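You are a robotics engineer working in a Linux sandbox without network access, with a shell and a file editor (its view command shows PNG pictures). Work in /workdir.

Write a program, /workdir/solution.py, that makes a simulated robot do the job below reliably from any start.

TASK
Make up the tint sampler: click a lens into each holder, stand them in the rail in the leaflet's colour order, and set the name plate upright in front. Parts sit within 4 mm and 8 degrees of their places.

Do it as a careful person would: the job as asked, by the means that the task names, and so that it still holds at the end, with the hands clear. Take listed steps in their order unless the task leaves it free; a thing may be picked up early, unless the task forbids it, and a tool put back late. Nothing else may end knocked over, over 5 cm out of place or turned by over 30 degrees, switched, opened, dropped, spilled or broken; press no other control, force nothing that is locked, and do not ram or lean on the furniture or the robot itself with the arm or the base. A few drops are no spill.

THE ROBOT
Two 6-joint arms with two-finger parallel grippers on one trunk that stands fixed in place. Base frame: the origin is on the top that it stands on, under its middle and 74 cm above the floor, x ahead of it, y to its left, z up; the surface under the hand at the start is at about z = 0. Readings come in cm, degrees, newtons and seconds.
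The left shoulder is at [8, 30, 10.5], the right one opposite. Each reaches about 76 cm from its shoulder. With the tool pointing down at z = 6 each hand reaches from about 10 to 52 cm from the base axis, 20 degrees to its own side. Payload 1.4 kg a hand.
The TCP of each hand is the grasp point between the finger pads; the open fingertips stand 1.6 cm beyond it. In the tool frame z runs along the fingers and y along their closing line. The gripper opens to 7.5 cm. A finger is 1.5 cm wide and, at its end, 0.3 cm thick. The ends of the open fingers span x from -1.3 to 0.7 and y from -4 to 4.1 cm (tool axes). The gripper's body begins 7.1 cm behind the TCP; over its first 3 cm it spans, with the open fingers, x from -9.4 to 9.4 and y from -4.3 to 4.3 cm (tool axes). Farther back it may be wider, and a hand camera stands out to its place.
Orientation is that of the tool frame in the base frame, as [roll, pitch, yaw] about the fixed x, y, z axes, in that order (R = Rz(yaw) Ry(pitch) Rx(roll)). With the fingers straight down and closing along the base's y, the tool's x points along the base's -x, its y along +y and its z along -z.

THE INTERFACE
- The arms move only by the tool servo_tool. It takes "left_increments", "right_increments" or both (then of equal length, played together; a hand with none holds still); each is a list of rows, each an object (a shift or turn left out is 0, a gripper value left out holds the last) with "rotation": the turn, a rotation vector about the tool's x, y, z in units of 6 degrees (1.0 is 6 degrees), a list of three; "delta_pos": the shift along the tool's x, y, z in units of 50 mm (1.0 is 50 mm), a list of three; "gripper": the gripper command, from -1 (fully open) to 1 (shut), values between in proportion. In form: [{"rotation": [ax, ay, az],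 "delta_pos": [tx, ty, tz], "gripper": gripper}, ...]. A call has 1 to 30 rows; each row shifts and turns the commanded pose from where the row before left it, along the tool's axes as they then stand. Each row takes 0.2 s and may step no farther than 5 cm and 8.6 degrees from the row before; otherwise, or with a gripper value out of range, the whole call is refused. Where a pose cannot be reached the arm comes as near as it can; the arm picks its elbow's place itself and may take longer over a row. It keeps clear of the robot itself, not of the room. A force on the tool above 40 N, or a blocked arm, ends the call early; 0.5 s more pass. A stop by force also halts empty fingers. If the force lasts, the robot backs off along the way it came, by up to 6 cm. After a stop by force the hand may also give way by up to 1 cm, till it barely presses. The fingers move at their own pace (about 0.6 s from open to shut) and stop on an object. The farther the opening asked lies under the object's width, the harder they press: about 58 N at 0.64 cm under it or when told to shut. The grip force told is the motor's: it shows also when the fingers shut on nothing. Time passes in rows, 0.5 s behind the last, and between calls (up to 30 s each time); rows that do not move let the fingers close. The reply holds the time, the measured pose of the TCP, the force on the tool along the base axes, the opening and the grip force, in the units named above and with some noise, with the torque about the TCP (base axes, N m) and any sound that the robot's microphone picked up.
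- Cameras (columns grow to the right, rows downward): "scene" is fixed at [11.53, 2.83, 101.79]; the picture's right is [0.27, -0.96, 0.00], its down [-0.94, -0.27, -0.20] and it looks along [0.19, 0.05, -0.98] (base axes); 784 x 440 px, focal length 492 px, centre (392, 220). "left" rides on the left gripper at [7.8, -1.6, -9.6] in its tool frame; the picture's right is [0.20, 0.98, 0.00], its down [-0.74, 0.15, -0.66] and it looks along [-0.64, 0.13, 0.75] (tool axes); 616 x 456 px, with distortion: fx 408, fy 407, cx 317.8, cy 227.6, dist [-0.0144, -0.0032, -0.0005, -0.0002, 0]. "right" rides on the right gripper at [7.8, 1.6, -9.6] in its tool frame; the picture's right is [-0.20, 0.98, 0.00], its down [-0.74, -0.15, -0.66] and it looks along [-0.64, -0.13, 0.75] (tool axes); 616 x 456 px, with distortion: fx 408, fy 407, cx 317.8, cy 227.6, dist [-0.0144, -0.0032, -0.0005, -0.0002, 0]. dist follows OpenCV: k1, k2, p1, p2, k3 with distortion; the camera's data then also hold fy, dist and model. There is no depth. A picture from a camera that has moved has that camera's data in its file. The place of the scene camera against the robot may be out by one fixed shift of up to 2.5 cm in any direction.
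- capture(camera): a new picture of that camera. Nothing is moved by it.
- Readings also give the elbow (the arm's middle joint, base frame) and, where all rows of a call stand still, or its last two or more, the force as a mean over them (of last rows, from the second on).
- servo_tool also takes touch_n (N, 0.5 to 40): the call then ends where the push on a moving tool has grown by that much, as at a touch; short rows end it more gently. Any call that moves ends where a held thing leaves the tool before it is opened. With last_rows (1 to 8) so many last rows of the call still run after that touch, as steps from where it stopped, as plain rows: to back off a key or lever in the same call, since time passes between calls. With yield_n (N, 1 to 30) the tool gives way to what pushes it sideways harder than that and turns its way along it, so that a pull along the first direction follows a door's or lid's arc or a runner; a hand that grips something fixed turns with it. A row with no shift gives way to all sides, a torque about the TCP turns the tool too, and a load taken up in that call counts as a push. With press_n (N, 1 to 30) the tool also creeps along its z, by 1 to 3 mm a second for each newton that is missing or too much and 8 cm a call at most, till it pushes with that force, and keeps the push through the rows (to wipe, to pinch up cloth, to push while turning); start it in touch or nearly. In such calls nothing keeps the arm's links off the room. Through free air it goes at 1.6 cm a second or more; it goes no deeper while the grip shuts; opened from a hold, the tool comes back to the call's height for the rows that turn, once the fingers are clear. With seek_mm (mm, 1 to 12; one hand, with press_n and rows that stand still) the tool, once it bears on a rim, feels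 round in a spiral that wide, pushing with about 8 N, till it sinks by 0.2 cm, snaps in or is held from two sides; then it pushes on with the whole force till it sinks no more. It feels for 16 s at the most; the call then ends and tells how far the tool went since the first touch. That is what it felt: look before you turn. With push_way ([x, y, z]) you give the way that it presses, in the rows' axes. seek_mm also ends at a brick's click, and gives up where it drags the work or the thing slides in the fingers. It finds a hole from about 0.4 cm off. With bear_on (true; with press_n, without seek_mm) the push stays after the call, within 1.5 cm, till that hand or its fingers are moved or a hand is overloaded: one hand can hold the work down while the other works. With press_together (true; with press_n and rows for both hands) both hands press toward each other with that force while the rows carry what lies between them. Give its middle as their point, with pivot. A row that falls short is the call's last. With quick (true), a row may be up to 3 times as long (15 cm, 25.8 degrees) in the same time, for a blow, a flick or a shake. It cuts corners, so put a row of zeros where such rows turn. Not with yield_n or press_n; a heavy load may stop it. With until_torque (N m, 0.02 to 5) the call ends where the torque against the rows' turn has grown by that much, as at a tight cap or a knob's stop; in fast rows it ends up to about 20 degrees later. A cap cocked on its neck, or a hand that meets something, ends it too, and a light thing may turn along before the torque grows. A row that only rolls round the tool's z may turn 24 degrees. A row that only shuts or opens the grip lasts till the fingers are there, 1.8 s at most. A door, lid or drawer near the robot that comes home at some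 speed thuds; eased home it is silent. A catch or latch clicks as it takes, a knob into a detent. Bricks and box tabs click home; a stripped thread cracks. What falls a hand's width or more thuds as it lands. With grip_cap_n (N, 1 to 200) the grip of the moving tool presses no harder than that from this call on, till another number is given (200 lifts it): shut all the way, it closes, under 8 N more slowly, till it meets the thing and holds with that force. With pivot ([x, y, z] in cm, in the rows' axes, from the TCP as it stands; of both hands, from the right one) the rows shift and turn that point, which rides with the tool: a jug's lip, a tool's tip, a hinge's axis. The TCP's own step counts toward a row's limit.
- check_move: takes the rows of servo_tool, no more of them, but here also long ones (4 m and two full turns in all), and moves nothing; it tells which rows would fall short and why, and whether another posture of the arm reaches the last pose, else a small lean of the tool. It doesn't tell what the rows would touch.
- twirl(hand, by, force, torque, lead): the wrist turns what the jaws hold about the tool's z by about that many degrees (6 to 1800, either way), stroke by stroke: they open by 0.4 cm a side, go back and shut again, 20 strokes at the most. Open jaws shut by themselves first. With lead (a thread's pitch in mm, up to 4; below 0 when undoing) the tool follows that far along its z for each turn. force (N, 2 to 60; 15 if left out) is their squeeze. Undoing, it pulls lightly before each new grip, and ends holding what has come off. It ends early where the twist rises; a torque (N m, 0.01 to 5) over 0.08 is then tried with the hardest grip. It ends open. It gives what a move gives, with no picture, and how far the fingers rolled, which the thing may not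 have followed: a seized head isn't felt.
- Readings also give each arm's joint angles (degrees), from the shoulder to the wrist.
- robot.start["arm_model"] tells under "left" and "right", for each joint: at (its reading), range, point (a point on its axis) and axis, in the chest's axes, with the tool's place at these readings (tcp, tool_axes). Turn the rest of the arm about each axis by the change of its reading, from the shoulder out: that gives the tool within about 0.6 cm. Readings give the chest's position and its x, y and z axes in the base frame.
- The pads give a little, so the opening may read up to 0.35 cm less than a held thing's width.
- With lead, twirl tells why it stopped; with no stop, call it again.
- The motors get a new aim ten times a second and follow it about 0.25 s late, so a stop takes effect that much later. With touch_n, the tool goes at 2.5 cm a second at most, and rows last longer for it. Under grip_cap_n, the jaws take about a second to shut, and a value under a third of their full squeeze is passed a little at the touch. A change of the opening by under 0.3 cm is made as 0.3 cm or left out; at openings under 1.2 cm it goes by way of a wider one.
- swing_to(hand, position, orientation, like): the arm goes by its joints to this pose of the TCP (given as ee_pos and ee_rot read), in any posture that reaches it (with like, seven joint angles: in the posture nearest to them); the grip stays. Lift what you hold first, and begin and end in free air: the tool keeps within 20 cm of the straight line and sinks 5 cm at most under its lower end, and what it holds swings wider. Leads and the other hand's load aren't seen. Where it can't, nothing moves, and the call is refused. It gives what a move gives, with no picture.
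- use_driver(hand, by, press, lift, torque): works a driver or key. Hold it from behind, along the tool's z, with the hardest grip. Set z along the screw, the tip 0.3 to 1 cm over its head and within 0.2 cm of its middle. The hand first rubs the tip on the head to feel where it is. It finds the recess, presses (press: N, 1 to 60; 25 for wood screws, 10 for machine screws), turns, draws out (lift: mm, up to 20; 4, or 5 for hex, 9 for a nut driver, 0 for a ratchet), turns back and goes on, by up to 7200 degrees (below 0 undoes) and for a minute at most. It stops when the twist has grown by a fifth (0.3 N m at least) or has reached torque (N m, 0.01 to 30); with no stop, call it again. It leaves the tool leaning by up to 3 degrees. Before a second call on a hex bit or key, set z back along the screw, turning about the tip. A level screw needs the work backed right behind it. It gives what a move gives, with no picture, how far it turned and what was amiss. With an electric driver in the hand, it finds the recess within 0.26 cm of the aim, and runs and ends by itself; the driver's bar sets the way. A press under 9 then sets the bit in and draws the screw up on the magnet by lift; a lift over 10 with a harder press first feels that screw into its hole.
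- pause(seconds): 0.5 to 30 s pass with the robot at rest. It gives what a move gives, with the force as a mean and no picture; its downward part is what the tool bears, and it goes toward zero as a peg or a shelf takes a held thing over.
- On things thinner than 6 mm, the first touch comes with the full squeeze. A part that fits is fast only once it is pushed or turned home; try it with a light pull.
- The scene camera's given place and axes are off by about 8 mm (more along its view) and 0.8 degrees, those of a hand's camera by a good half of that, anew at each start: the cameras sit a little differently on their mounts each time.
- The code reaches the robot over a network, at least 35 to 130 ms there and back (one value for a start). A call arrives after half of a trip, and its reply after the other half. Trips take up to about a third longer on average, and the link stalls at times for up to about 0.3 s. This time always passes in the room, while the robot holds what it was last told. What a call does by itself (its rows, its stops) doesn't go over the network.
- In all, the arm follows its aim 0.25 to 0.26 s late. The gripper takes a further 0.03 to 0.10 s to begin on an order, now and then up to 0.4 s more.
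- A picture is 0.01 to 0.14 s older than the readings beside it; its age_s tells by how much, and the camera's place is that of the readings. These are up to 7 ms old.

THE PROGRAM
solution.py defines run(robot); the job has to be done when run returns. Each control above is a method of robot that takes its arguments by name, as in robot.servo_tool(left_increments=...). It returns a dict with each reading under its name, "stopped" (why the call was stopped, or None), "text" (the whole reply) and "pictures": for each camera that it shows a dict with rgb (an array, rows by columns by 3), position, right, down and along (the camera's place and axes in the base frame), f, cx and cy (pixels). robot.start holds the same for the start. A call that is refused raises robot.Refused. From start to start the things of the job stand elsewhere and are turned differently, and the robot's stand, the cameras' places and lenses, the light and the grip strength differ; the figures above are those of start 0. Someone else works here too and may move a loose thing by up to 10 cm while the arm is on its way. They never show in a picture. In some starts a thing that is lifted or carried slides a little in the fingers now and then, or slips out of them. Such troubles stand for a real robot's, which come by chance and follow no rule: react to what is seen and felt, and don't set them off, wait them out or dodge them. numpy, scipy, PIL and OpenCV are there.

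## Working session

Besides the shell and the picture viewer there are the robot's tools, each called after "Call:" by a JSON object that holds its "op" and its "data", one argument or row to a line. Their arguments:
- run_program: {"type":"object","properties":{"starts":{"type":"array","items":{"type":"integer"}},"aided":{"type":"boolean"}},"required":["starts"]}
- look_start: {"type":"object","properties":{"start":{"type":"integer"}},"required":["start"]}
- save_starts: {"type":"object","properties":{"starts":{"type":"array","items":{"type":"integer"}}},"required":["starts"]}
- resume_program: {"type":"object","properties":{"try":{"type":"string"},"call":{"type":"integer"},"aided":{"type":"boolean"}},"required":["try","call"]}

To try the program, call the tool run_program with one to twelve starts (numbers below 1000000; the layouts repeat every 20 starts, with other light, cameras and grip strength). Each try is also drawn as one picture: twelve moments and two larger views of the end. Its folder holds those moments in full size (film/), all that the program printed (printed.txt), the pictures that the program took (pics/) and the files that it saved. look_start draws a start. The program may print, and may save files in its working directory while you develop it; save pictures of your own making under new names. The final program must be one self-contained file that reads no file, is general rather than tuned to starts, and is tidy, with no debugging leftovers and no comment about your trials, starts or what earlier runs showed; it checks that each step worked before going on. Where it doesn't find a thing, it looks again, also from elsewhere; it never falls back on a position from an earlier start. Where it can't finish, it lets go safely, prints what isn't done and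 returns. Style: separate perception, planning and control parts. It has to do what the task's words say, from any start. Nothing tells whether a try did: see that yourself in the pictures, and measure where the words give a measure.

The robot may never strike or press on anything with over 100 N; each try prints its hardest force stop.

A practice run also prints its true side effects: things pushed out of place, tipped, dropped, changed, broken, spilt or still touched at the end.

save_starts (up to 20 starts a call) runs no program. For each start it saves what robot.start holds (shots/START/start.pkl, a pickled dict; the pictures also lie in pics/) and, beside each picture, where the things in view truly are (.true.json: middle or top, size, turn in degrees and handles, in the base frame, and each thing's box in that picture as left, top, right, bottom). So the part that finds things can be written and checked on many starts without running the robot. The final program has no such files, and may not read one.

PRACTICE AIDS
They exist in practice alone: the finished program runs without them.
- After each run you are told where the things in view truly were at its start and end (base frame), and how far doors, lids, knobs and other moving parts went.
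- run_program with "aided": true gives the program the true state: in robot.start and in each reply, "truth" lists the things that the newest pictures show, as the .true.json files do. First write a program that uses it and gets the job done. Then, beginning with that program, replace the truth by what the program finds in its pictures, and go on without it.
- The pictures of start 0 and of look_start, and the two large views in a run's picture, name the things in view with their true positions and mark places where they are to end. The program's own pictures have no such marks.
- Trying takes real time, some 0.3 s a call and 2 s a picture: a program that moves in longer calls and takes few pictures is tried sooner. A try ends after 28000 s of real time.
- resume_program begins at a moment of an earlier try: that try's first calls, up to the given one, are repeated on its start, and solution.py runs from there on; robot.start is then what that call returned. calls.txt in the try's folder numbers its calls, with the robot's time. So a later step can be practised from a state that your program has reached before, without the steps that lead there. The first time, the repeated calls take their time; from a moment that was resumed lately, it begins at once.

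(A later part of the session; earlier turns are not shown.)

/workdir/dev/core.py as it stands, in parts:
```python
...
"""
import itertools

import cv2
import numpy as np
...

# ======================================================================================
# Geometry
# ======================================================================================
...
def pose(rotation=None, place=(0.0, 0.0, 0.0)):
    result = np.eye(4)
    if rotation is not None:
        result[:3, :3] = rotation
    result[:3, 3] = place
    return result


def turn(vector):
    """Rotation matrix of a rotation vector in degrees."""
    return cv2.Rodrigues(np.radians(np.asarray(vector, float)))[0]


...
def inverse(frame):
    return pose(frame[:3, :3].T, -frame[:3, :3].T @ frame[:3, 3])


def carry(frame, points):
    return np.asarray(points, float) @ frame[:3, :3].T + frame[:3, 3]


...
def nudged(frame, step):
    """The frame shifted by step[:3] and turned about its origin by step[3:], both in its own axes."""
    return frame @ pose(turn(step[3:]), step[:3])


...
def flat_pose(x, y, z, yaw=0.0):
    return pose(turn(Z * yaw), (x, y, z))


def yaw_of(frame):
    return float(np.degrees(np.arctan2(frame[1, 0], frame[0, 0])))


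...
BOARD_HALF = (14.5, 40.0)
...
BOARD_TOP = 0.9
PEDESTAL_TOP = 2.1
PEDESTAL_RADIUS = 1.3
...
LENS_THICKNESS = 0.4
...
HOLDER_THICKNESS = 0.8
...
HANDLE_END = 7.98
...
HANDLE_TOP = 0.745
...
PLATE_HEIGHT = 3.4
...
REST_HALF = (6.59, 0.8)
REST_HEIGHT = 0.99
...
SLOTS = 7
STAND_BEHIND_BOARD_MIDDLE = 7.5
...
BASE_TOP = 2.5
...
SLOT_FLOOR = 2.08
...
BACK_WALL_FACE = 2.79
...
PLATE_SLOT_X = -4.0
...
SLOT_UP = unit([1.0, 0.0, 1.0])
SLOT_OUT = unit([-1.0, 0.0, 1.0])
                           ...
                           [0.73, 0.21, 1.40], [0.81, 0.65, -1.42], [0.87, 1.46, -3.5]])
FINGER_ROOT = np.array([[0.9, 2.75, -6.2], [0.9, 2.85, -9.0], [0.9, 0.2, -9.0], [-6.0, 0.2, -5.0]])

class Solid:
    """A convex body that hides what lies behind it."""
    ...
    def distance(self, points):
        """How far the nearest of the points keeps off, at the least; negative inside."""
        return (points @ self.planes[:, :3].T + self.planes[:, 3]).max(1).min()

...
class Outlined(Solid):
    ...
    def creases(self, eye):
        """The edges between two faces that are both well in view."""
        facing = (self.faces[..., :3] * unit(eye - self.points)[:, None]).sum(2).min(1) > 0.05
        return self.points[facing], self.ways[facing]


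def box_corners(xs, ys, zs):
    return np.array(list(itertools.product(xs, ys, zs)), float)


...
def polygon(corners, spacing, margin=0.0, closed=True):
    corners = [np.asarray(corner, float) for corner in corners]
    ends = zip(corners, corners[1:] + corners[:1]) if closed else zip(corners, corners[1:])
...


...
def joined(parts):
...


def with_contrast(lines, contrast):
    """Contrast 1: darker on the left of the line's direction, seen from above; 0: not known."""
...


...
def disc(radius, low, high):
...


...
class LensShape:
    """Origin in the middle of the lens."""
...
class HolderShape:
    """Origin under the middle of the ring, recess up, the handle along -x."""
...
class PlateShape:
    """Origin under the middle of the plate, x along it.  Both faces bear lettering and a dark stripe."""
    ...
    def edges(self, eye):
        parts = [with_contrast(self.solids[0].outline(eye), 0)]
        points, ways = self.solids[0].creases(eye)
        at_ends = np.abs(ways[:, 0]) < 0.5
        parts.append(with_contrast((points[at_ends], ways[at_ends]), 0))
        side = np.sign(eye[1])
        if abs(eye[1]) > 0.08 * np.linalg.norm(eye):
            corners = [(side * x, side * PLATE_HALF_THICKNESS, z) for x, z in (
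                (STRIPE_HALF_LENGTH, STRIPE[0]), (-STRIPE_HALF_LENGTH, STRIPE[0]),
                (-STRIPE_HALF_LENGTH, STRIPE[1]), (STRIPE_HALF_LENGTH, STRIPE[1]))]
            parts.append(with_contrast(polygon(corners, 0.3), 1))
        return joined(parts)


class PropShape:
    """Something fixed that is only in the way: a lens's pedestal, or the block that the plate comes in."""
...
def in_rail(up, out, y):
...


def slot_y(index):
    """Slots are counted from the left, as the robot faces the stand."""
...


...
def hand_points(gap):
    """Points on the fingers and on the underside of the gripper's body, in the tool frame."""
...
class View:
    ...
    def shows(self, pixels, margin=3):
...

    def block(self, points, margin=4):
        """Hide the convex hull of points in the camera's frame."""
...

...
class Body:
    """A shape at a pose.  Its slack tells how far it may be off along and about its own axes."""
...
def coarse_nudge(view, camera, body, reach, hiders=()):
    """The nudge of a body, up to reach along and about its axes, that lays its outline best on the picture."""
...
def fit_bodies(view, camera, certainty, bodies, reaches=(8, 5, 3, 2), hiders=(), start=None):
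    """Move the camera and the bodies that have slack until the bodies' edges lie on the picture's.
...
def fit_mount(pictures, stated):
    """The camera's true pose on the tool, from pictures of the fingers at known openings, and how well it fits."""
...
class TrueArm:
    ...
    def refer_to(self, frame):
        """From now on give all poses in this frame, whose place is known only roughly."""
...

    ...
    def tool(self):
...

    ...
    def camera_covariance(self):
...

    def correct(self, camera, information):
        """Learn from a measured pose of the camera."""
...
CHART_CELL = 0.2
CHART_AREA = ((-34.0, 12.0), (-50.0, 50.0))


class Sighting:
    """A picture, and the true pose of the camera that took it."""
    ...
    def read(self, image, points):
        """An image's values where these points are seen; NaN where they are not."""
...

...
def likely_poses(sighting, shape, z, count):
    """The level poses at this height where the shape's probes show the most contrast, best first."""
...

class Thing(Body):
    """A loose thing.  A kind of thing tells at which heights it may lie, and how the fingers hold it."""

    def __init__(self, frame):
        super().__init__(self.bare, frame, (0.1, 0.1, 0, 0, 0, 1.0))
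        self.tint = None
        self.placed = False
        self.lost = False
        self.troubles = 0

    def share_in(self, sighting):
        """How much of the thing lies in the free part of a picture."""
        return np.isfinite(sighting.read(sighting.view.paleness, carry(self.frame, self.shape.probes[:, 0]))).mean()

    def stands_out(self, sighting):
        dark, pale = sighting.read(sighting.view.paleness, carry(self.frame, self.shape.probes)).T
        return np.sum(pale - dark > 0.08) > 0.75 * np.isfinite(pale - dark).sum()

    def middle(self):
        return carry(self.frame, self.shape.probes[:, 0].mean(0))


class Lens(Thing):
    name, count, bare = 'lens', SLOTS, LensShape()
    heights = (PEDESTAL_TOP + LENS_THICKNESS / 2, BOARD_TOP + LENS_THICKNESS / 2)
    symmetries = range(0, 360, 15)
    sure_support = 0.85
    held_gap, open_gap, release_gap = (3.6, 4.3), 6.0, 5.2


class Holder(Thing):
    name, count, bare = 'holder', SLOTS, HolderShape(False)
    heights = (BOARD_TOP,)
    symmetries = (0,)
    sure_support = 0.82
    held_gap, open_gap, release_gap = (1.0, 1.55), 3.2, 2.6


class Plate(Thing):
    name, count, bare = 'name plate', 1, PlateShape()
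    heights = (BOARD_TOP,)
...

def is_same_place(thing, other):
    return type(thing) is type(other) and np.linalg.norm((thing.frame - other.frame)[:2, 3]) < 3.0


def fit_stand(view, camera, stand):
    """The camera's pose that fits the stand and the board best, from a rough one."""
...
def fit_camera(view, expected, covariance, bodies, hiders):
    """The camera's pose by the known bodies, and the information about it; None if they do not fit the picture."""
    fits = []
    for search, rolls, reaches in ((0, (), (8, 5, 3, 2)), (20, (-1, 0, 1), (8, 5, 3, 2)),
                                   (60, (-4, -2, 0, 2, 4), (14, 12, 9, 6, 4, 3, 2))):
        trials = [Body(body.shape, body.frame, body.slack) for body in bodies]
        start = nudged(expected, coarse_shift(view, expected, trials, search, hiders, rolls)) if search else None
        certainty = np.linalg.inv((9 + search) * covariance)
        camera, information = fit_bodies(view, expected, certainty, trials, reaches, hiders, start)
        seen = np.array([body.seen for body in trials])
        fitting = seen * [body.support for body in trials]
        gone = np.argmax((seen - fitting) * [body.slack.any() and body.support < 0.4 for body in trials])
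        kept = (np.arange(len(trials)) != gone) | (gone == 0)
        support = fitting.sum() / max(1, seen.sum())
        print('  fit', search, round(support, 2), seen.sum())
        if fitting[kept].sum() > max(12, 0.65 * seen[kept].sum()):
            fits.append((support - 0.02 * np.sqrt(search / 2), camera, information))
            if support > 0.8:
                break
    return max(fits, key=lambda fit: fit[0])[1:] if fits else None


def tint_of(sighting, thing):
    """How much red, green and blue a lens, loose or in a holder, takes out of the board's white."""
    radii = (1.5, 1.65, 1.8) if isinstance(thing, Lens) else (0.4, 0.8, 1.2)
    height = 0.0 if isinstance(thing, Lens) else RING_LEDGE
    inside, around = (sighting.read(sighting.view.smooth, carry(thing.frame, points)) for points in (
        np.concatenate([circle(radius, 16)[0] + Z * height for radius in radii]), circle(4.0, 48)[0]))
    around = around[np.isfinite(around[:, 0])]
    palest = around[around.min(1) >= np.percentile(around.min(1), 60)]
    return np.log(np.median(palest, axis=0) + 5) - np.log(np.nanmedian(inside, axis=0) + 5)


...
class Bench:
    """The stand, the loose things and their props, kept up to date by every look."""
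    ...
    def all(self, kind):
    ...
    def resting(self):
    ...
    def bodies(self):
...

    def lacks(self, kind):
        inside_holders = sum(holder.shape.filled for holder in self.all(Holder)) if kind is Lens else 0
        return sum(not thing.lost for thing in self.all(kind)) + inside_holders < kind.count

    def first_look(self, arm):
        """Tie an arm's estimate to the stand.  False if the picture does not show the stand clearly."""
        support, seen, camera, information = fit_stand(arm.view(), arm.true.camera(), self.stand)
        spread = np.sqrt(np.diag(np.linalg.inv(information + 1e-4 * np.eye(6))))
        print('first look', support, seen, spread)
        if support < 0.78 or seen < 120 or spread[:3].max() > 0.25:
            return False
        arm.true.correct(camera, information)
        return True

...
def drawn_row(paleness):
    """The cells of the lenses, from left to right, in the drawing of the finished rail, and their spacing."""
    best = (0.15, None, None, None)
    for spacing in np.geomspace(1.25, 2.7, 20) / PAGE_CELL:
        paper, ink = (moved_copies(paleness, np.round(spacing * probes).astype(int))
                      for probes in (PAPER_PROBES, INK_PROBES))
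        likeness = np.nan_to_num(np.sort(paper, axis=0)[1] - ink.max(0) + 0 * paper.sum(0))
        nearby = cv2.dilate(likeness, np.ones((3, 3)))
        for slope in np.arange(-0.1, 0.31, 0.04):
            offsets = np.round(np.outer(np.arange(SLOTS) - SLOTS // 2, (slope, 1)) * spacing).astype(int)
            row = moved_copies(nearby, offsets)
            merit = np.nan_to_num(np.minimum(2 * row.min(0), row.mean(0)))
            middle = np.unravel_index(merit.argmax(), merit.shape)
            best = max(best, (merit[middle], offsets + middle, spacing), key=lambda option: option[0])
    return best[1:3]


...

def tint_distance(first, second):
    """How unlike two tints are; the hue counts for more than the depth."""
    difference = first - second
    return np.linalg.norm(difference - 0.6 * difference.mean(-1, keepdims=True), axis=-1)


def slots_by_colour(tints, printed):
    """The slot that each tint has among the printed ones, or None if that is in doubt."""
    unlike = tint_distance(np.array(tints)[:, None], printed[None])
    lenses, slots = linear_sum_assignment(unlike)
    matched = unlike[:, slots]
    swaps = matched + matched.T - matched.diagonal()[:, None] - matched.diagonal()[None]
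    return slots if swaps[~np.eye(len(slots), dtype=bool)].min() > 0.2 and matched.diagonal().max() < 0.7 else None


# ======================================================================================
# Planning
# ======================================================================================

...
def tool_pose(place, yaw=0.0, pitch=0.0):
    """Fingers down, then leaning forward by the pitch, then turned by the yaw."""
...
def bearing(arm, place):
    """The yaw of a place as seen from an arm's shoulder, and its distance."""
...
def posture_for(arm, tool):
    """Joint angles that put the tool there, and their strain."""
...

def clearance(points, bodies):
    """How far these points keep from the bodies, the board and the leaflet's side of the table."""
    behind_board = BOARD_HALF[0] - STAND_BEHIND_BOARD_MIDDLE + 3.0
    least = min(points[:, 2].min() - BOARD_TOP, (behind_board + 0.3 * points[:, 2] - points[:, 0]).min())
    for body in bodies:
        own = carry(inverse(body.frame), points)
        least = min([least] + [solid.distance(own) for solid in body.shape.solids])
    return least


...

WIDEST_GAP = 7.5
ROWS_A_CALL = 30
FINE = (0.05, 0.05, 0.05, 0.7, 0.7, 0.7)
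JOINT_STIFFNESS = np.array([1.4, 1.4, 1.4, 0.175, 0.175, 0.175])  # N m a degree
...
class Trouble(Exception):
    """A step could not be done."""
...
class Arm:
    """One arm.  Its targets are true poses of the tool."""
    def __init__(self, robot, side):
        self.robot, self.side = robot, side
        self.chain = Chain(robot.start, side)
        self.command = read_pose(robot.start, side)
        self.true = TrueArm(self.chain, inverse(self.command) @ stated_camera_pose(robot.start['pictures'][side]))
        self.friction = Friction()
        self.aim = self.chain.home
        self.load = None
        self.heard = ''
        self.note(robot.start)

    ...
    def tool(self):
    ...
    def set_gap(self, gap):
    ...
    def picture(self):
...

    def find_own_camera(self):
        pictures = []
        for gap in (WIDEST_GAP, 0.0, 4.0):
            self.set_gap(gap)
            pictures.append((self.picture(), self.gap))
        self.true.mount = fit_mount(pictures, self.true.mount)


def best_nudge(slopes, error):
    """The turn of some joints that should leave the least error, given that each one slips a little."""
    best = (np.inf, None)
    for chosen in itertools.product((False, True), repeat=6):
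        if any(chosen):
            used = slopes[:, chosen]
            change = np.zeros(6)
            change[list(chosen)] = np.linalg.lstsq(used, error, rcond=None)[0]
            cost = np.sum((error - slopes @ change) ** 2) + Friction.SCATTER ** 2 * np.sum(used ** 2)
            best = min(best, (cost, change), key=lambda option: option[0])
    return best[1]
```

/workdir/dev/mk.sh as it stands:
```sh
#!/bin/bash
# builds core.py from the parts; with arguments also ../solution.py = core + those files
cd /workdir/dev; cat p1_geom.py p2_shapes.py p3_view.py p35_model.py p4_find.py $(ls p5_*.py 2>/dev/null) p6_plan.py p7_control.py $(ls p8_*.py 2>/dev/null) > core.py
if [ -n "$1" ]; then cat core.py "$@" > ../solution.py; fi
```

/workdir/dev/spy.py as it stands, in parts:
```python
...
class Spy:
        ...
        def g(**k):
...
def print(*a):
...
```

View /workdir/dev/m1.png

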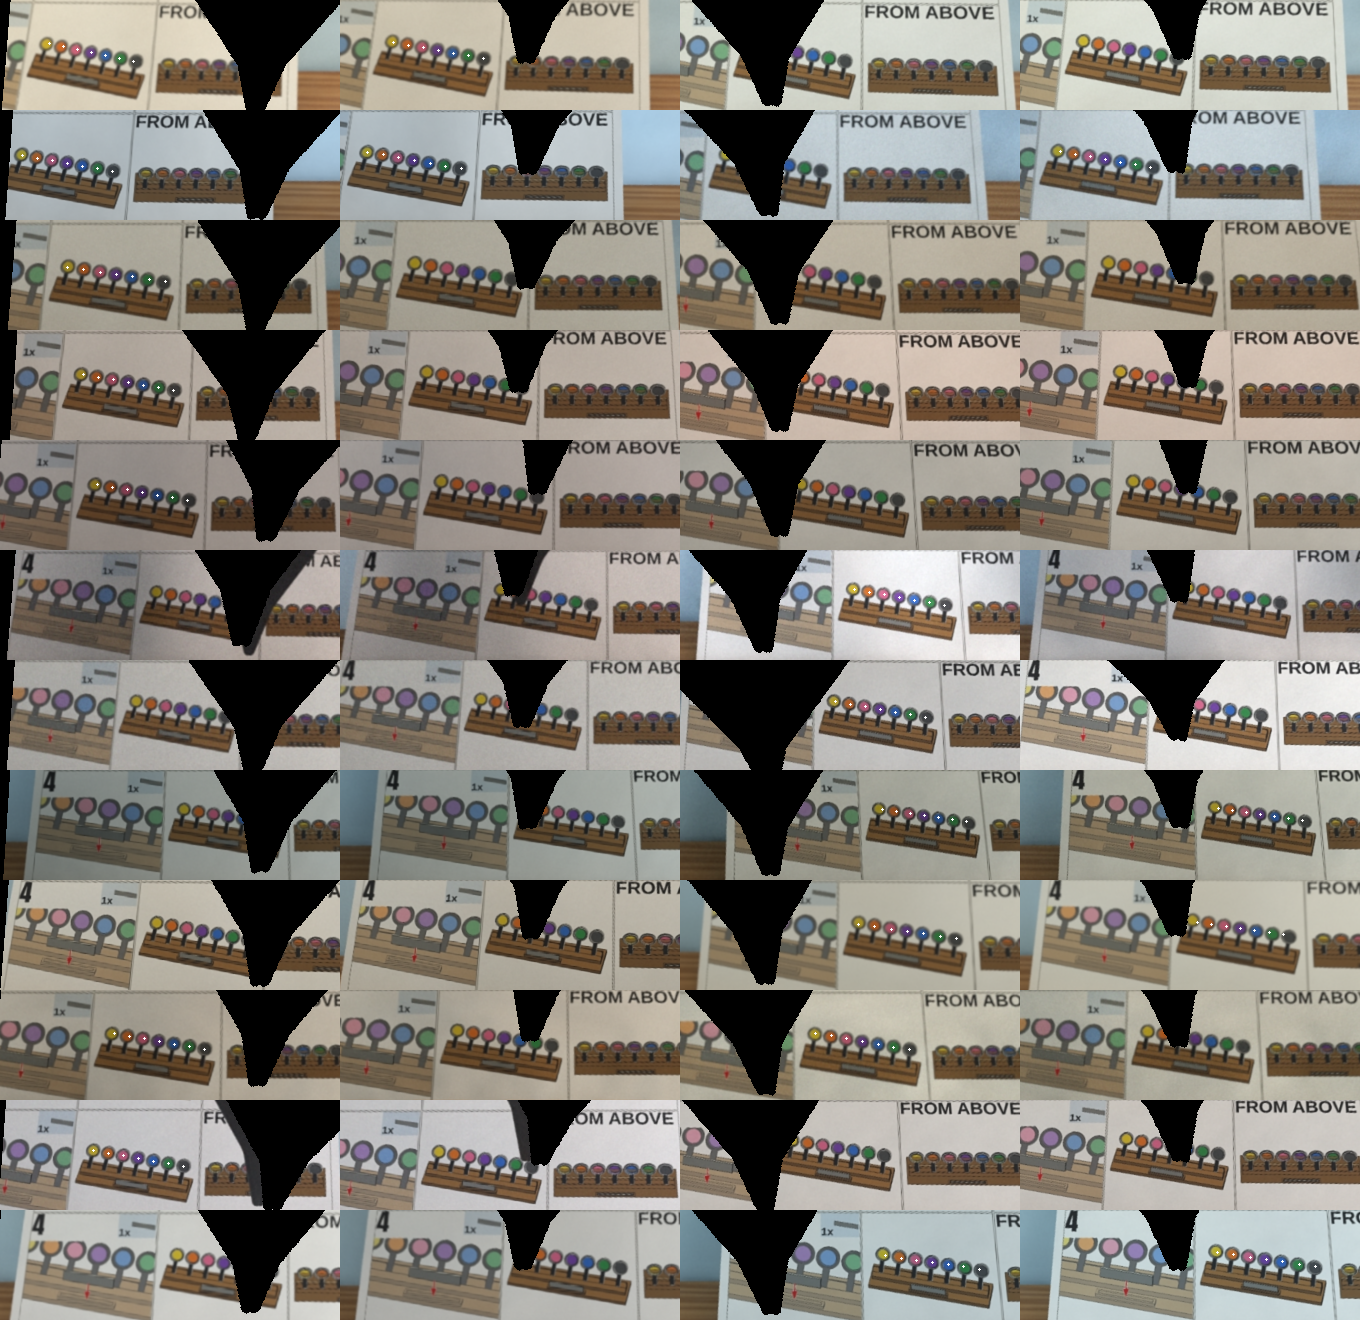

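```bash
cd /workdir/dev; python3 - <<'E'
s=open('p5_leaflet.py').read()
s=s.replace("best = (0.15, None, None, None)","best = (0.15, None, None)").replace("return best[1:3]","return best[1:]")
s=s.replace("matched.diagonal().max() < 0.7","matched.diagonal().max() < 0.58")
s=s.replace("""        likeness = np.nan_to_num(np.sort(paper, axis=0)[1] - ink.max(0) + 0 * paper.sum(0))""",
"""        likeness = np.nan_to_num(np.sort(paper, axis=0)[1] - ink.max(0)) * np.isfinite(paper).all(0)""")
i=s.index('def tint_distance'); j=s.index('def slots_by_colour')
td=s[i:j]; s=s[:i]+s[j:]
open('p5_leaflet.py','w').write(s)

s=open('p2_shapes.py').read()
s=s.replace("""        parts = [with_contrast(self.solids[0].outline(eye), 0)]
        points, ways = self.solids[0].creases(eye)
        at_ends = np.abs(ways[:, 0]) < 0.5
        parts.append(with_contrast((points[at_ends], ways[at_ends]), 0))
""","""        points, ways = self.solids[0].creases(eye)
        at_ends = np.abs(ways[:, 0]) < 0.5
        points, ways = joined([self.solids[0].outline(eye), (points[at_ends], ways[at_ends])])
        above_rest = points[:, 2] > REST_HEIGHT + 0.3
        parts = [with_contrast((points[above_rest], ways[above_rest]), 0)]
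""")
s=s.replace("""FINGER_ROOT = np""","""PAD_OUTLINE = np.array([[0.81, 0, -1.42], [0.73, 0, 1.4], [0.6, 0, 1.48], [-0.65, 0, 1.26], [-4.21, 0, -3.0]])
FINGER_ROOT = np""")
open('p2_shapes.py','w').write(s)

s=open('p4_find.py').read()
i=s.index('class Thing(Body)'); j=s.index('def is_same_place')
s=s[:i]+'''class Thing(Body):
    """A loose thing.  Its kind tells how many there are, and at which heights they may lie."""

    def __init__(self, shape, frame):
        super().__init__(shape, frame, (0.1, 0.1, 0, 0, 0, 1.0))
        self.tints = []
        self.slot = None
        self.placed = False
        self.lost = False
        self.troubles = 0

    @property
    def tint(self):
        return np.median(self.tints, axis=0)

    def share_in(self, sighting):
        """How much of the thing lies in the free part of a picture."""
        return np.isfinite(sighting.read(sighting.view.paleness, carry(self.frame, self.shape.probes[:, 0]))).mean()

    def stands_out(self, sighting):
        dark, pale = sighting.read(sighting.view.paleness, carry(self.frame, self.shape.probes)).T
        return np.sum(pale - dark > 0.08) > 0.75 * np.isfinite(pale - dark).sum()

    def is_confirmed(self):
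        """Whether the latest look showed it where it is believed to be."""
        return not self.lost and self.seen >= 15 and self.support >= 0.6

    def middle(self):
        return carry(self.frame, self.shape.probes[:, 0].mean(0))


class Lens(Thing):
    name, count, bare = 'lens', SLOTS, LensShape()
    heights = (PEDESTAL_TOP + LENS_THICKNESS / 2, BOARD_TOP + LENS_THICKNESS / 2)
    sure_support = 0.85


class Holder(Thing):
    name, count, bare, filled = 'holder', SLOTS, HolderShape(False), HolderShape(True)
    heights = (BOARD_TOP,)
    sure_support = 0.82
    clicked = False


class Plate(Thing):
    name, count, bare = 'name plate', 1, PlateShape()
    heights = (BOARD_TOP,)
    sure_support = 0.75


def things_in(sighting, kind, shape, known):
    """The things of a kind and shape that a picture shows clearly, other than the known bodies."""
    found = []
    reach = (1.2, 1.4, 0, 0, 0, 6) if kind is Plate else (0.6, 0.6, 0, 0, 0, 6)
    for z in kind.heights:
        for frame in likely_poses(sighting, shape, z, kind.count + 2):
            thing = kind(shape, frame)
            if thing.share_in(sighting) < 0.8 or any(is_same_place(thing, other) for other in known):
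                continue
            thing.frame = nudged(frame, coarse_nudge(sighting.view, sighting.camera, thing, reach, known))
            for reaches in ((6, 4, 3), (2,)):
                fit_bodies(sighting.view, sighting.camera, None, [thing], reaches, known)
            if thing.seen >= 25 and thing.support > kind.sure_support and thing.stands_out(sighting):
                found.append(thing)
    distinct = []
    for thing in sorted(found, key=lambda thing: -thing.support):
        if not any(is_same_place(thing, other) for other in distinct):
            distinct.append(thing)
    return distinct


'''+s[j:]
s=s.replace("        print('  fit', search, round(support, 2), seen.sum())\n","")
s=s.replace("        print('first look', support, seen, spread)\n","")
i=s.index('def tint_of'); j=s.index('# ======================================================================================\n# Perception: what is known')
s=s[:j]+td+'''def fit_load(view, mount, load):
    """How a held thing sits in the fingers: as it did, unless the picture shows that it has slid."""
    fits = []
    for slack, search in ((FIRM_HOLD, None), (LOOSE_HOLD, None), (LOOSE_HOLD, (1.0, 0, 0.8, 0, 15, 0))):
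        trial = Body(load.shape, load.frame, slack)
        if search:
            trial.frame = nudged(load.frame, coarse_nudge(view, mount, trial, search))
        for reaches in ((8, 5, 3), (2,)) if slack is LOOSE_HOLD else ((3, 2),):
            fit_bodies(view, mount, None, [trial], reaches)
        fits.append((trial.support - 0.08 * len(fits), trial))
        if trial.support > 0.85:
            break
    return max(fits, key=lambda fit: fit[0])[1]


'''+s[j:]
s=s.replace("CHART_AREA = ((-34.0, 12.0), (-50.0, 50.0))\n","CHART_AREA = ((-34.0, 12.0), (-50.0, 50.0))\nFIRM_HOLD = (0.03, 0.02, 0.015, 0.3, 0.2, 0.3)\nLOOSE_HOLD = (0.4, 0.02, 0.4, 0.5, 6.0, 0.5)\n")
i=s.index('    def lacks(self, kind)')
s=s[:i]+'''    def missing(self, kind):
        """How many things of a kind have not been seen yet."""
        inside_holders = sum(holder.shape.filled for holder in self.all(Holder)) if kind is Lens else 0
        return kind.count - len(self.all(kind)) - inside_holders

    def first_look(self, arm):
        """Tie an arm's estimate to the stand.  False if the picture does not show the stand clearly."""
        support, seen, camera, information = fit_stand(arm.view(), arm.true.camera(), self.stand)
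        spread = np.sqrt(np.diag(np.linalg.inv(information + 1e-4 * np.eye(6))))
        if support < 0.78 or seen < 120 or spread[:3].max() > 0.25:
            return False
        arm.true.correct(camera, information)
        return True

    def look(self, arm):
        """Take a picture, learn from it where the arm and the things are, and note what has gone."""
        view = arm.view()
        if arm.load is not None:
            self.watch_load(arm, view)
        things = self.resting()
        fit = fit_camera(view, arm.true.camera(), arm.true.camera_covariance(), [self.stand] + things, self.props)
        if fit is None:
            return None
        arm.true.correct(*fit)
        sighting = Sighting(view, arm.true.camera())
        frames = [thing.frame for thing in things]
        fit_bodies(view, sighting.camera, None, things, (6, 3, 2), [self.stand] + self.props)
        for thing, frame in zip(things, frames):
            if not thing.is_confirmed():
                thing.frame = frame
                thing.lost = thing.support < 0.35 and thing.seen >= 25 and thing.share_in(sighting) > 0.6
            elif isinstance(thing, Lens) and thing.share_in(sighting) > 0.9:
                thing.tints.append(tint_of(sighting, thing))
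        self.search(sighting)
        return sighting

    def watch_load(self, arm, view):
        """Measure how the held thing sits in the fingers, then hide it from the rest of the look."""
        load = fit_load(view, arm.true.mount, arm.load)
        arm.load.support = load.support
        if load.support > 0.5:
            arm.load.frame = load.frame
        for solid in load.shape.solids:
            view.block(carry(inverse(arm.true.mount) @ arm.load.frame, solid.corners))

    def search(self, sighting):
        """Take in the lost things, and those not seen before, that a picture shows."""
        for kind in (Holder, Lens, Plate):
            wanted = [thing.shape for thing in self.all(kind) if thing.lost] + [kind.bare] * self.missing(kind)
            for shape in dict.fromkeys(wanted):
                for thing in things_in(sighting, kind, shape, self.bodies()):
                    if kind is not Plate:
                        thing.tints.append(tint_of(sighting, thing))
                    if not self.recognise(thing) and self.missing(kind):
                        self.admit(thing)

    def recognise(self, found):
        """Give a lost thing the place of this one, if it looks the same."""
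        def unlikeness(thing):
            return tint_distance(thing.tint, found.tint) if thing.tints else 0.0

        lost = [thing for thing in self.all(type(found)) if thing.lost and unlikeness(thing) < 0.45]
        if lost:
            thing = min(lost, key=lambda thing: 30 * unlikeness(thing) + np.linalg.norm(thing.middle() - found.middle()))
            thing.frame, thing.seen, thing.support = found.frame, found.seen, found.support
            thing.lost = thing.placed = False
        return bool(lost)

    def admit(self, thing):
        """Take in a new thing, and the prop that it comes on."""
        self.things.append(thing)
        foot = thing.frame @ pose(place=Z * (BOARD_TOP - thing.frame[2, 3]))
        if isinstance(thing, Lens) and thing.frame[2, 3] > PEDESTAL_TOP:
            self.props.append(Body(PropShape(disc(PEDESTAL_RADIUS, 0.0, PEDESTAL_TOP - BOARD_TOP)), foot))
        if isinstance(thing, Plate):
            corners = box_corners(*np.outer(REST_HALF, (-1, 1)), (0.0, REST_HEIGHT))
            self.props.append(Body(PropShape(Solid(corners)), foot))
'''
open('p4_find.py','w').write(s)

s=open('p7_control.py').read()
i=s.index('    def find_own_camera'); j=s.index('def best_nudge')
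s=s[:i]+'''    def find_own_camera(self):
        """Measure the camera's place on the hand by the fingers.  False if they do not show clearly."""
        pictures = []
        for gap, squeeze in ((WIDEST_GAP, 0.0), (0.0, PAD_GIVE)):
            self.set_gap(gap)
            pictures.append((self.picture(), self.gap - squeeze))
        mount, support = fit_mount(pictures, self.true.mount)
        if support > 0.75:
            self.true.mount = mount
        return support > 0.75


'''+s[j:]
s=s.replace("WIDEST_GAP = 7.5\n","WIDEST_GAP = 7.5\nPAD_GIVE = 0.05\n")
open('p7_control.py','w').write(s)
E
cat > p65_moves.py <<'E'


# ======================================================================================
# Planning: grips, and who takes what where
# ======================================================================================

Hold = namedtuple('Hold', 'open_gap held_gaps release_gap')
HOLDS = {Lens: Hold(6.0, (3.6, 4.3), 5.2), Holder: Hold(3.2, (1.0, 1.55), 2.6), Plate: Hold(3.0, (0.08, 0.45), 1.6)}

# A move takes a thing, seen as turned by the spin, with the grip (the tool's pose in the thing's frame) to the goal.
Move = namedtuple('Move', 'cost arm spin grip goal')
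NO_MOVE = Move(np.inf, None, None, None, None)

PITCH_COSTS = {0: 0.0, -10: 0.3, 10: 0.4, 20: 1.5, -20: 2.5, 30: 4.0}
HOVER = 3.0
SLOT_ENTRY = 3.4
LENS_DROP = pose(place=(0.0, 0.0, HOLDER_THICKNESS + 0.51))
LENS_TOP = HOLDER_THICKNESS + 0.2
HANDLE_GRIP = 4.2 - HANDLE_END
PLATE_GOAL = flat_pose(PLATE_SLOT_X, 0.0, BASE_TOP, 90.0)


def slot_goal(index):
    return pose(np.c_[SLOT_UP, Y, SLOT_OUT], in_rail(SLOT_FLOOR + HANDLE_END, BACK_WALL_FACE, slot_y(index)))


def pinch(place, depth, pitch, yaw=0.0):
    """The tool's pose with the middle of its pads at this place, and its fingertips so far below."""
    pad = carry(tool_pose((0, 0, 0), 0.0, pitch), polygon(PAD_OUTLINE, 0.02, closed=False)[0])
    level = pad[:, 2].min() + depth
    below = pad[pad[:, 2] <= level, 0]
    return flat_pose(*place, yaw) @ tool_pose((-(below.min() + below.max()) / 2, 0.0, -level), 0.0, pitch)


def grips_for(thing):
    """The ways to take a thing, each with its cost."""
    if isinstance(thing, Lens):
        depth = min(0.43, thing.frame[2, 3] - BOARD_TOP)
        return [(cost * 0.43 / depth, pinch((0, 0, 0), depth, pitch)) for pitch, cost in PITCH_COSTS.items()]
    if isinstance(thing, Holder):
        return [(cost + yaw / 180, pinch((HANDLE_GRIP, 0, HANDLE_TOP), 0.62, pitch, yaw))
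                for pitch, cost in PITCH_COSTS.items() for yaw in (0, 180)]
    return [(cost / 2 + abs(along) / 4, pinch((along, 0, PLATE_HEIGHT), 1.6, pitch))
            for pitch, cost in PITCH_COSTS.items() for along in (0.0, -2.0, 2.0, -4.0, 4.0)]


def hover_over(frame):
    """Where a thing waits before it goes to this place: over it, or in front of the slot's upper end."""
    is_slot = frame[2, 0] > 0.5
    return frame @ pose(place=(SLOT_ENTRY * is_slot, 0.0, HOVER))


class Planner:
    def __init__(self, arms, bench):
        self.arms, self.bench = arms, bench
        self.strains = {}

    def strain(self, arm, tool):
        key = (arm.side, *np.round(tool[:3] * [10, 10, 10, 1]).ravel())
        if key not in self.strains:
            self.strains[key] = posture_for(arm, tool)[1]
        return self.strains[key]

    def effort(self, arm, frame, grip, gap, others):
        """The strain of gripping so at this place and over it; infinite if the fingers have no room."""
        strain = self.strain(arm, frame @ grip)
        if strain < np.inf:
            strain += self.strain(arm, hover_over(frame) @ grip)
        if strain < np.inf and clearance(carry(frame @ grip, hand_points(gap + 0.4)), others) < -0.05:
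            return np.inf
        return strain

    def easiest_spin(self, arm, kind, frame, grip, gap, others):
        """The least effort over the turns that leave a thing the same, and that turn."""
        if kind is Lens:
            ahead = bearing(arm, frame[:3, 3])[0] - yaw_of(frame)
            spins = [(abs(extra) / 100, ahead + extra) for extra in (0, 30, -30, 60, -60, 90, -90)]
        else:
            spins = [(0.0, 0.0), (3.0, 180.0)] if kind is Plate else [(0.0, 0.0)]
        best = (np.inf, None)
        for cost, yaw in spins:
            if cost < best[0]:
                spin = flat_pose(0, 0, 0, yaw)
                cost += self.effort(arm, frame @ spin, grip, gap, others)
                best = min(best, (cost, spin), key=lambda option: option[0])
        return best

    def move(self, thing, goal, start=None):
        """The easiest way to bring a thing, from where it is or from this start, to the goal in one grip."""
        start = thing.frame if start is None else start
        kind, hold = type(thing), HOLDS[type(thing)]
        others = [body for body in self.bench.bodies() if body is not thing]
        best = NO_MOVE
        for arm, (cost, grip) in itertools.product(self.arms, grips_for(thing)):
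            distances = [bearing(arm, frame[:3, 3])[1] for frame in (start, goal)]
            cost += sum(distances) / 200
            if cost < best.cost and distances[0] < 60:
                taking, spin = self.easiest_spin(arm, kind, start, grip, hold.open_gap, others)
                if cost + taking < best.cost:
                    putting, turned = self.easiest_spin(arm, kind, goal, grip, hold.release_gap, others)
                    if cost + taking + putting < best.cost:
                        best = Move(cost + taking + putting, arm, spin, grip, goal @ turned)
        return best

    def free_places(self, thing):
        """Poses in which a thing can lie on the board well clear of all else, the nearest first."""
        others = [body for body in self.bench.bodies() if body is not thing]
        outline = thing.shape.probes[:, 1]
        yaws = (0, 75, -75, 105, -105) if isinstance(thing, Holder) else (0,)
        middle = pose(place=-thing.shape.probes[:, 0].mean(0) * [1, 1, 0])
        places = [flat_pose(x, y, thing.heights[-1], yaw) @ middle
                  for x in (-11.0, -14.0, -17.0) for y in np.arange(-32.0, 33.0, 4.0) for yaw in yaws]
        for frame in sorted(places, key=lambda frame: np.linalg.norm((frame - thing.frame)[:2, 3])):
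            points = carry(frame, outline)
            if points[:, 0].min() > -BOARD_HALF[0] - STAND_BEHIND_BOARD_MIDDLE and clearance(points + Z * 0.3, others, 9.0) > 0.8:
                yield frame

    def next_move(self, thing, goal):
        """The move to the goal, or else to a free place from which there is one; and whether it is the last."""
        direct = self.move(thing, goal)
        best = (direct.cost, direct)
        if not isinstance(thing, Plate):
            for frame in self.free_places(thing):
                if best[0] < 9.0:
                    break
                onward = self.move(thing, goal, frame)
                first = self.move(thing, frame) if onward.cost + 5 < best[0] else NO_MOVE
                best = min(best, (5 + first.cost + onward.cost, first), key=lambda option: option[0])
        if best[0] == np.inf:
            raise Trouble(f'no arm can bring the {thing.name} to its place')
        return best[1], best[1] is direct

    def pairs(self, lenses, holders):
        """Which lens goes into which holder, so that both it and the holder are easy to bring; easiest first."""
        costs = np.array([[min(20.0, self.move(lens, holder.frame @ LENS_DROP).cost)
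                           + min(8.0, self.move(holder, slot_goal(lens.slot)).cost) for holder in holders] for lens in lenses])
        chosen = sorted(zip(*linear_sum_assignment(costs)), key=lambda pair: costs[pair])
        return [(lenses[i], holders[j]) for i, j in chosen]

    def press(self, holder):
        """The arm, and its pose in the holder's frame, that presses on the middle of the lens."""
        options = []
        for arm, (pitch, cost) in itertools.product(self.arms, PITCH_COSTS.items()):
            grip = pinch((0, 0, 0), 0.02, pitch)
            others = [body for body in self.bench.bodies() if body is not holder]
            top = holder.frame @ pose(place=Z * LENS_TOP)
            effort, spin = self.easiest_spin(arm, Lens, top, grip, 0.0, others)
            if effort < np.inf:
                cost += effort + bearing(arm, top[:3, 3])[1] / 100 + 1.0 * arm.parked
                options.append((cost, arm, pose(place=Z * LENS_TOP) @ spin @ grip))
        if not options:
            raise Trouble('no arm can press on the lens')
        return min(options, key=lambda option: option[0])[1:]
E
python3 - <<'E'
s=open('/workdir/dev/p6_plan.py').read()
s=s.replace('''def clearance(points, bodies):
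    """How far these points keep from the bodies, the board and the leaflet's side of the table."""
    behind_board = BOARD_HALF[0] - STAND_BEHIND_BOARD_MIDDLE + 3.0
    least = min(points[:, 2].min() - BOARD_TOP, (behind_board + 0.3 * points[:, 2] - points[:, 0]).min())
    for body in bodies:
        own = carry(inverse(body.frame), points)
        least = min([least] + [solid.distance(own) for solid in body.shape.solids])
    return least
''','''def distance_to(points, bodies):
    least = np.inf
    for body in bodies:
        own = carry(inverse(body.frame), points)
        least = min([least] + [solid.distance(own) for solid in body.shape.solids])
    return least


def clearance(points, bodies):
    """How far these points keep from the bodies, the board and the leaflet's side of the table."""
    behind_board = BOARD_HALF[0] - STAND_BEHIND_BOARD_MIDDLE + 3.0
    return min(points[:, 2].min() - BOARD_TOP, (behind_board + 0.3 * points[:, 2] - points[:, 0]).min(),
               distance_to(points, bodies))
''').replace("# Planning\n","# Planning: postures and routes\n")
open('/workdir/dev/p6_plan.py','w').write(s)
s=open('/workdir/dev/p65_moves.py').read()
s=s.replace("clearance(points + Z * 0.3, others, 9.0) > 0.8","distance_to(points, others) > 0.8")
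open('/workdir/dev/p65_moves.py','w').write(s)
s=open('/workdir/dev/p1_geom.py').read()
s=s.replace("import itertools\n","import itertools\nfrom collections import namedtuple\n")
open('/workdir/dev/p1_geom.py','w').write(s)
s=open('/workdir/dev/p7_control.py').read()
s=s.replace("        self.load = None\n","        self.load = None\n        self.parked = True\n")
open('/workdir/dev/p7_control.py','w').write(s)
E
sed -i 's/p6_plan.py p7/p6_plan.py p65_moves.py p7/' mk.sh; ./mk.sh
cat > h1.py <<'E'
"""offline feasibility of all moves for the ten stand positions"""
from core import *
import pickle,time,sys
np.set_printoptions(precision=1,suppress=True,linewidth=200)
start,log=pickle.load(open('../runs/014_start100/log.pkl','rb'))
class R: start=start
def pitch_of(g): return round(np.degrees(np.arctan2(np.linalg.norm(g[:2,2]),-g[2,2]))*np.sign(-g[2,0]))
def d(m): return 'NONE' if m.arm is None else f'{m.arm.side[0]}{pitch_of(m.grip)}:{m.cost:.1f}'
for cx in (31,36):
  for c in (7,2,-3,-8,-13):
    t0=time.time()
    arms=[Arm(R,s) for s in ('right','left')]; b=Bench()
    for a in arms: a.true.refer_to(flat_pose(cx+7.5,c,0))
    for k,p in enumerate([(2.5,34.5),(2.5,-27),(-5,27),(-5,-34.5),(2.5,27),(-5,-27),(-5,34.5)]):
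        l=Lens(Lens.bare,flat_pose(*p,2.3)); l.slot=k; b.admit(l)
    for k in range(7): b.admit(Holder(Holder.bare,flat_pose(-12.1,25.2-8.4*k,0.9)))
    b.admit(Plate(Plate.bare,flat_pose(-15,-34.5,0.9)))
    P=Planner(arms,b); o=[]
    for l,h in P.pairs(b.all(Lens),b.all(Holder)):
        o.append(f"{l.slot}>{h.frame[1,3]:.0f} {d(P.move(l,h.frame@LENS_DROP))} {d(P.move(h,slot_goal(l.slot)))}")
    m=P.move(b.all(Plate)[0],PLATE_GOAL)
    print(cx,c,' | '.join(o),'|| plate',d(m),None if m.arm is None else (m.grip[0,3].round(1),round(yaw_of(m.spin)),round(yaw_of(m.goal))),round(time.time()-t0))
E
export OMP_NUM_THREADS=1 OPENBLAS_NUM_THREADS=1; python3 h1.py
```

```text
31 7 0>17 l0:0.3 l0:0.3 | 2>8 l0:0.3 l0:0.3 | 3>-25 r0:0.3 r0:0.4 | 5>-17 r0:0.3 r0:0.4 | 6>-0 l0:0.3 r0:0.4 | 1>-8 r0:0.4 l0:0.4 | 4>25 l0:0.3 l-10:0.7 || plate r20:2.1 (np.float64(3.7), 0, 90) 6
31 2 3>-25 r0:0.2 r0:0.4 | 0>17 l0:0.3 l0:0.3 | 5>-17 r0:0.3 r0:0.3 | 6>-0 l0:0.3 r0:0.4 | 4>8 l0:0.3 l0:0.4 | 1>-8 r0:0.3 l0:0.4 | 2>25 l0:0.2 l-10:0.6 || plate r10:1.5 (np.float64(3.6), 0, 90) 5
31 -3 5>-17 r0:0.3 r0:0.3 | 2>25 l0:0.3 l0:0.3 | 0>17 l0:0.3 l0:0.3 | 6>8 l0:0.3 r0:0.4 | 1>-8 r0:0.3 r0:0.4 | 4>-0 l0:0.4 r0:0.4 | 3>-25 r0:0.2 r-10:0.6 || plate r0:0.3 (np.float64(-0.5), 0, 90) 4
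31 -8 3>-8 r0:0.3 r0:0.3 | 0>25 l0:0.3 l0:0.3 | 1>-17 r0:0.3 r0:0.4 | 2>17 l0:0.3 l0:0.4 | 4>8 l0:0.4 r0:0.4 | 5>-25 r0:0.2 r-10:0.6 | 6>-0 l10:0.8 r0:0.3 || plate r0:0.3 (np.float64(-0.5), 0, 90) 5
31 -13 3>-25 r0:0.3 r0:0.3 | 1>-8 r0:0.3 r0:0.3 | 0>25 l0:0.3 l0:0.4 | 6>17 l0:0.3 r0:0.4 | 2>8 l0:0.4 r0:0.4 | 5>-17 r0:0.2 r-10:0.6 | 4>-0 l10:0.8 r0:0.3 || plate r0:0.3 (np.float64(-0.5), 0, 90) 5
36 7 2>17 l0:0.3 l0:0.4 | 3>-25 r0:0.3 r0:0.4 | 0>25 l0:0.4 l0:0.3 | 5>-17 r0:0.3 r0:0.4 | 4>8 l0:0.3 l0:0.4 | 6>-0 l0:0.3 r0:0.5 | 1>-8 r0:0.4 l0:0.4 || plate r20:1.1 (np.float64(-0.3), 0, 90) 6
36 2 0>25 l0:0.3 l0:0.3 | 3>-25 r0:0.3 r0:0.4 | 5>-17 r0:0.3 r0:0.4 | 2>8 l0:0.3 l0:0.4 | 4>17 l0:0.3 l0:0.4 | 6>-0 l0:0.4 r0:0.4 | 1>-8 r0:0.4 l0:0.5 || plate r10:0.7 (np.float64(-0.4), 0, 90) 6
36 -3 3>-17 r0:0.3 r0:0.4 | 0>25 l0:0.3 l0:0.4 | 5>-8 r0:0.3 r0:0.4 | 2>17 l0:0.3 l0:0.4 | 1>-25 r0:0.3 r0:0.4 | 6>8 l0:0.3 r0:0.4 | 4>-0 l0:0.4 r0:0.4 || plate r10:0.5 (np.float64(-0.4), 0, 90) 6
36 -8 5>-25 r0:0.3 r0:0.3 | 3>-17 r0:0.3 r0:0.4 | 0>25 l0:0.3 l0:0.4 | 1>-8 r0:0.3 r0:0.4 | 2>17 l0:0.3 l0:0.4 | 6>8 l0:0.4 r0:0.4 | 4>-0 l10:0.8 r0:0.4 || plate r0:0.3 (np.float64(-0.5), 0, 90) 5
36 -13 5>-25 r0:0.3 r0:0.3 | 3>-17 r0:0.3 r0:0.4 | 1>-8 r0:0.3 r0:0.4 | 0>25 l0:0.4 l0:0.4 | 2>17 l0:0.4 r0:0.5 | 4>8 l10:0.8 r0:0.4 | 6>-0 l20:1.9 r0:0.4 || plate r0:0.3 (np.float64(-0.5), 0, 90) 6
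```

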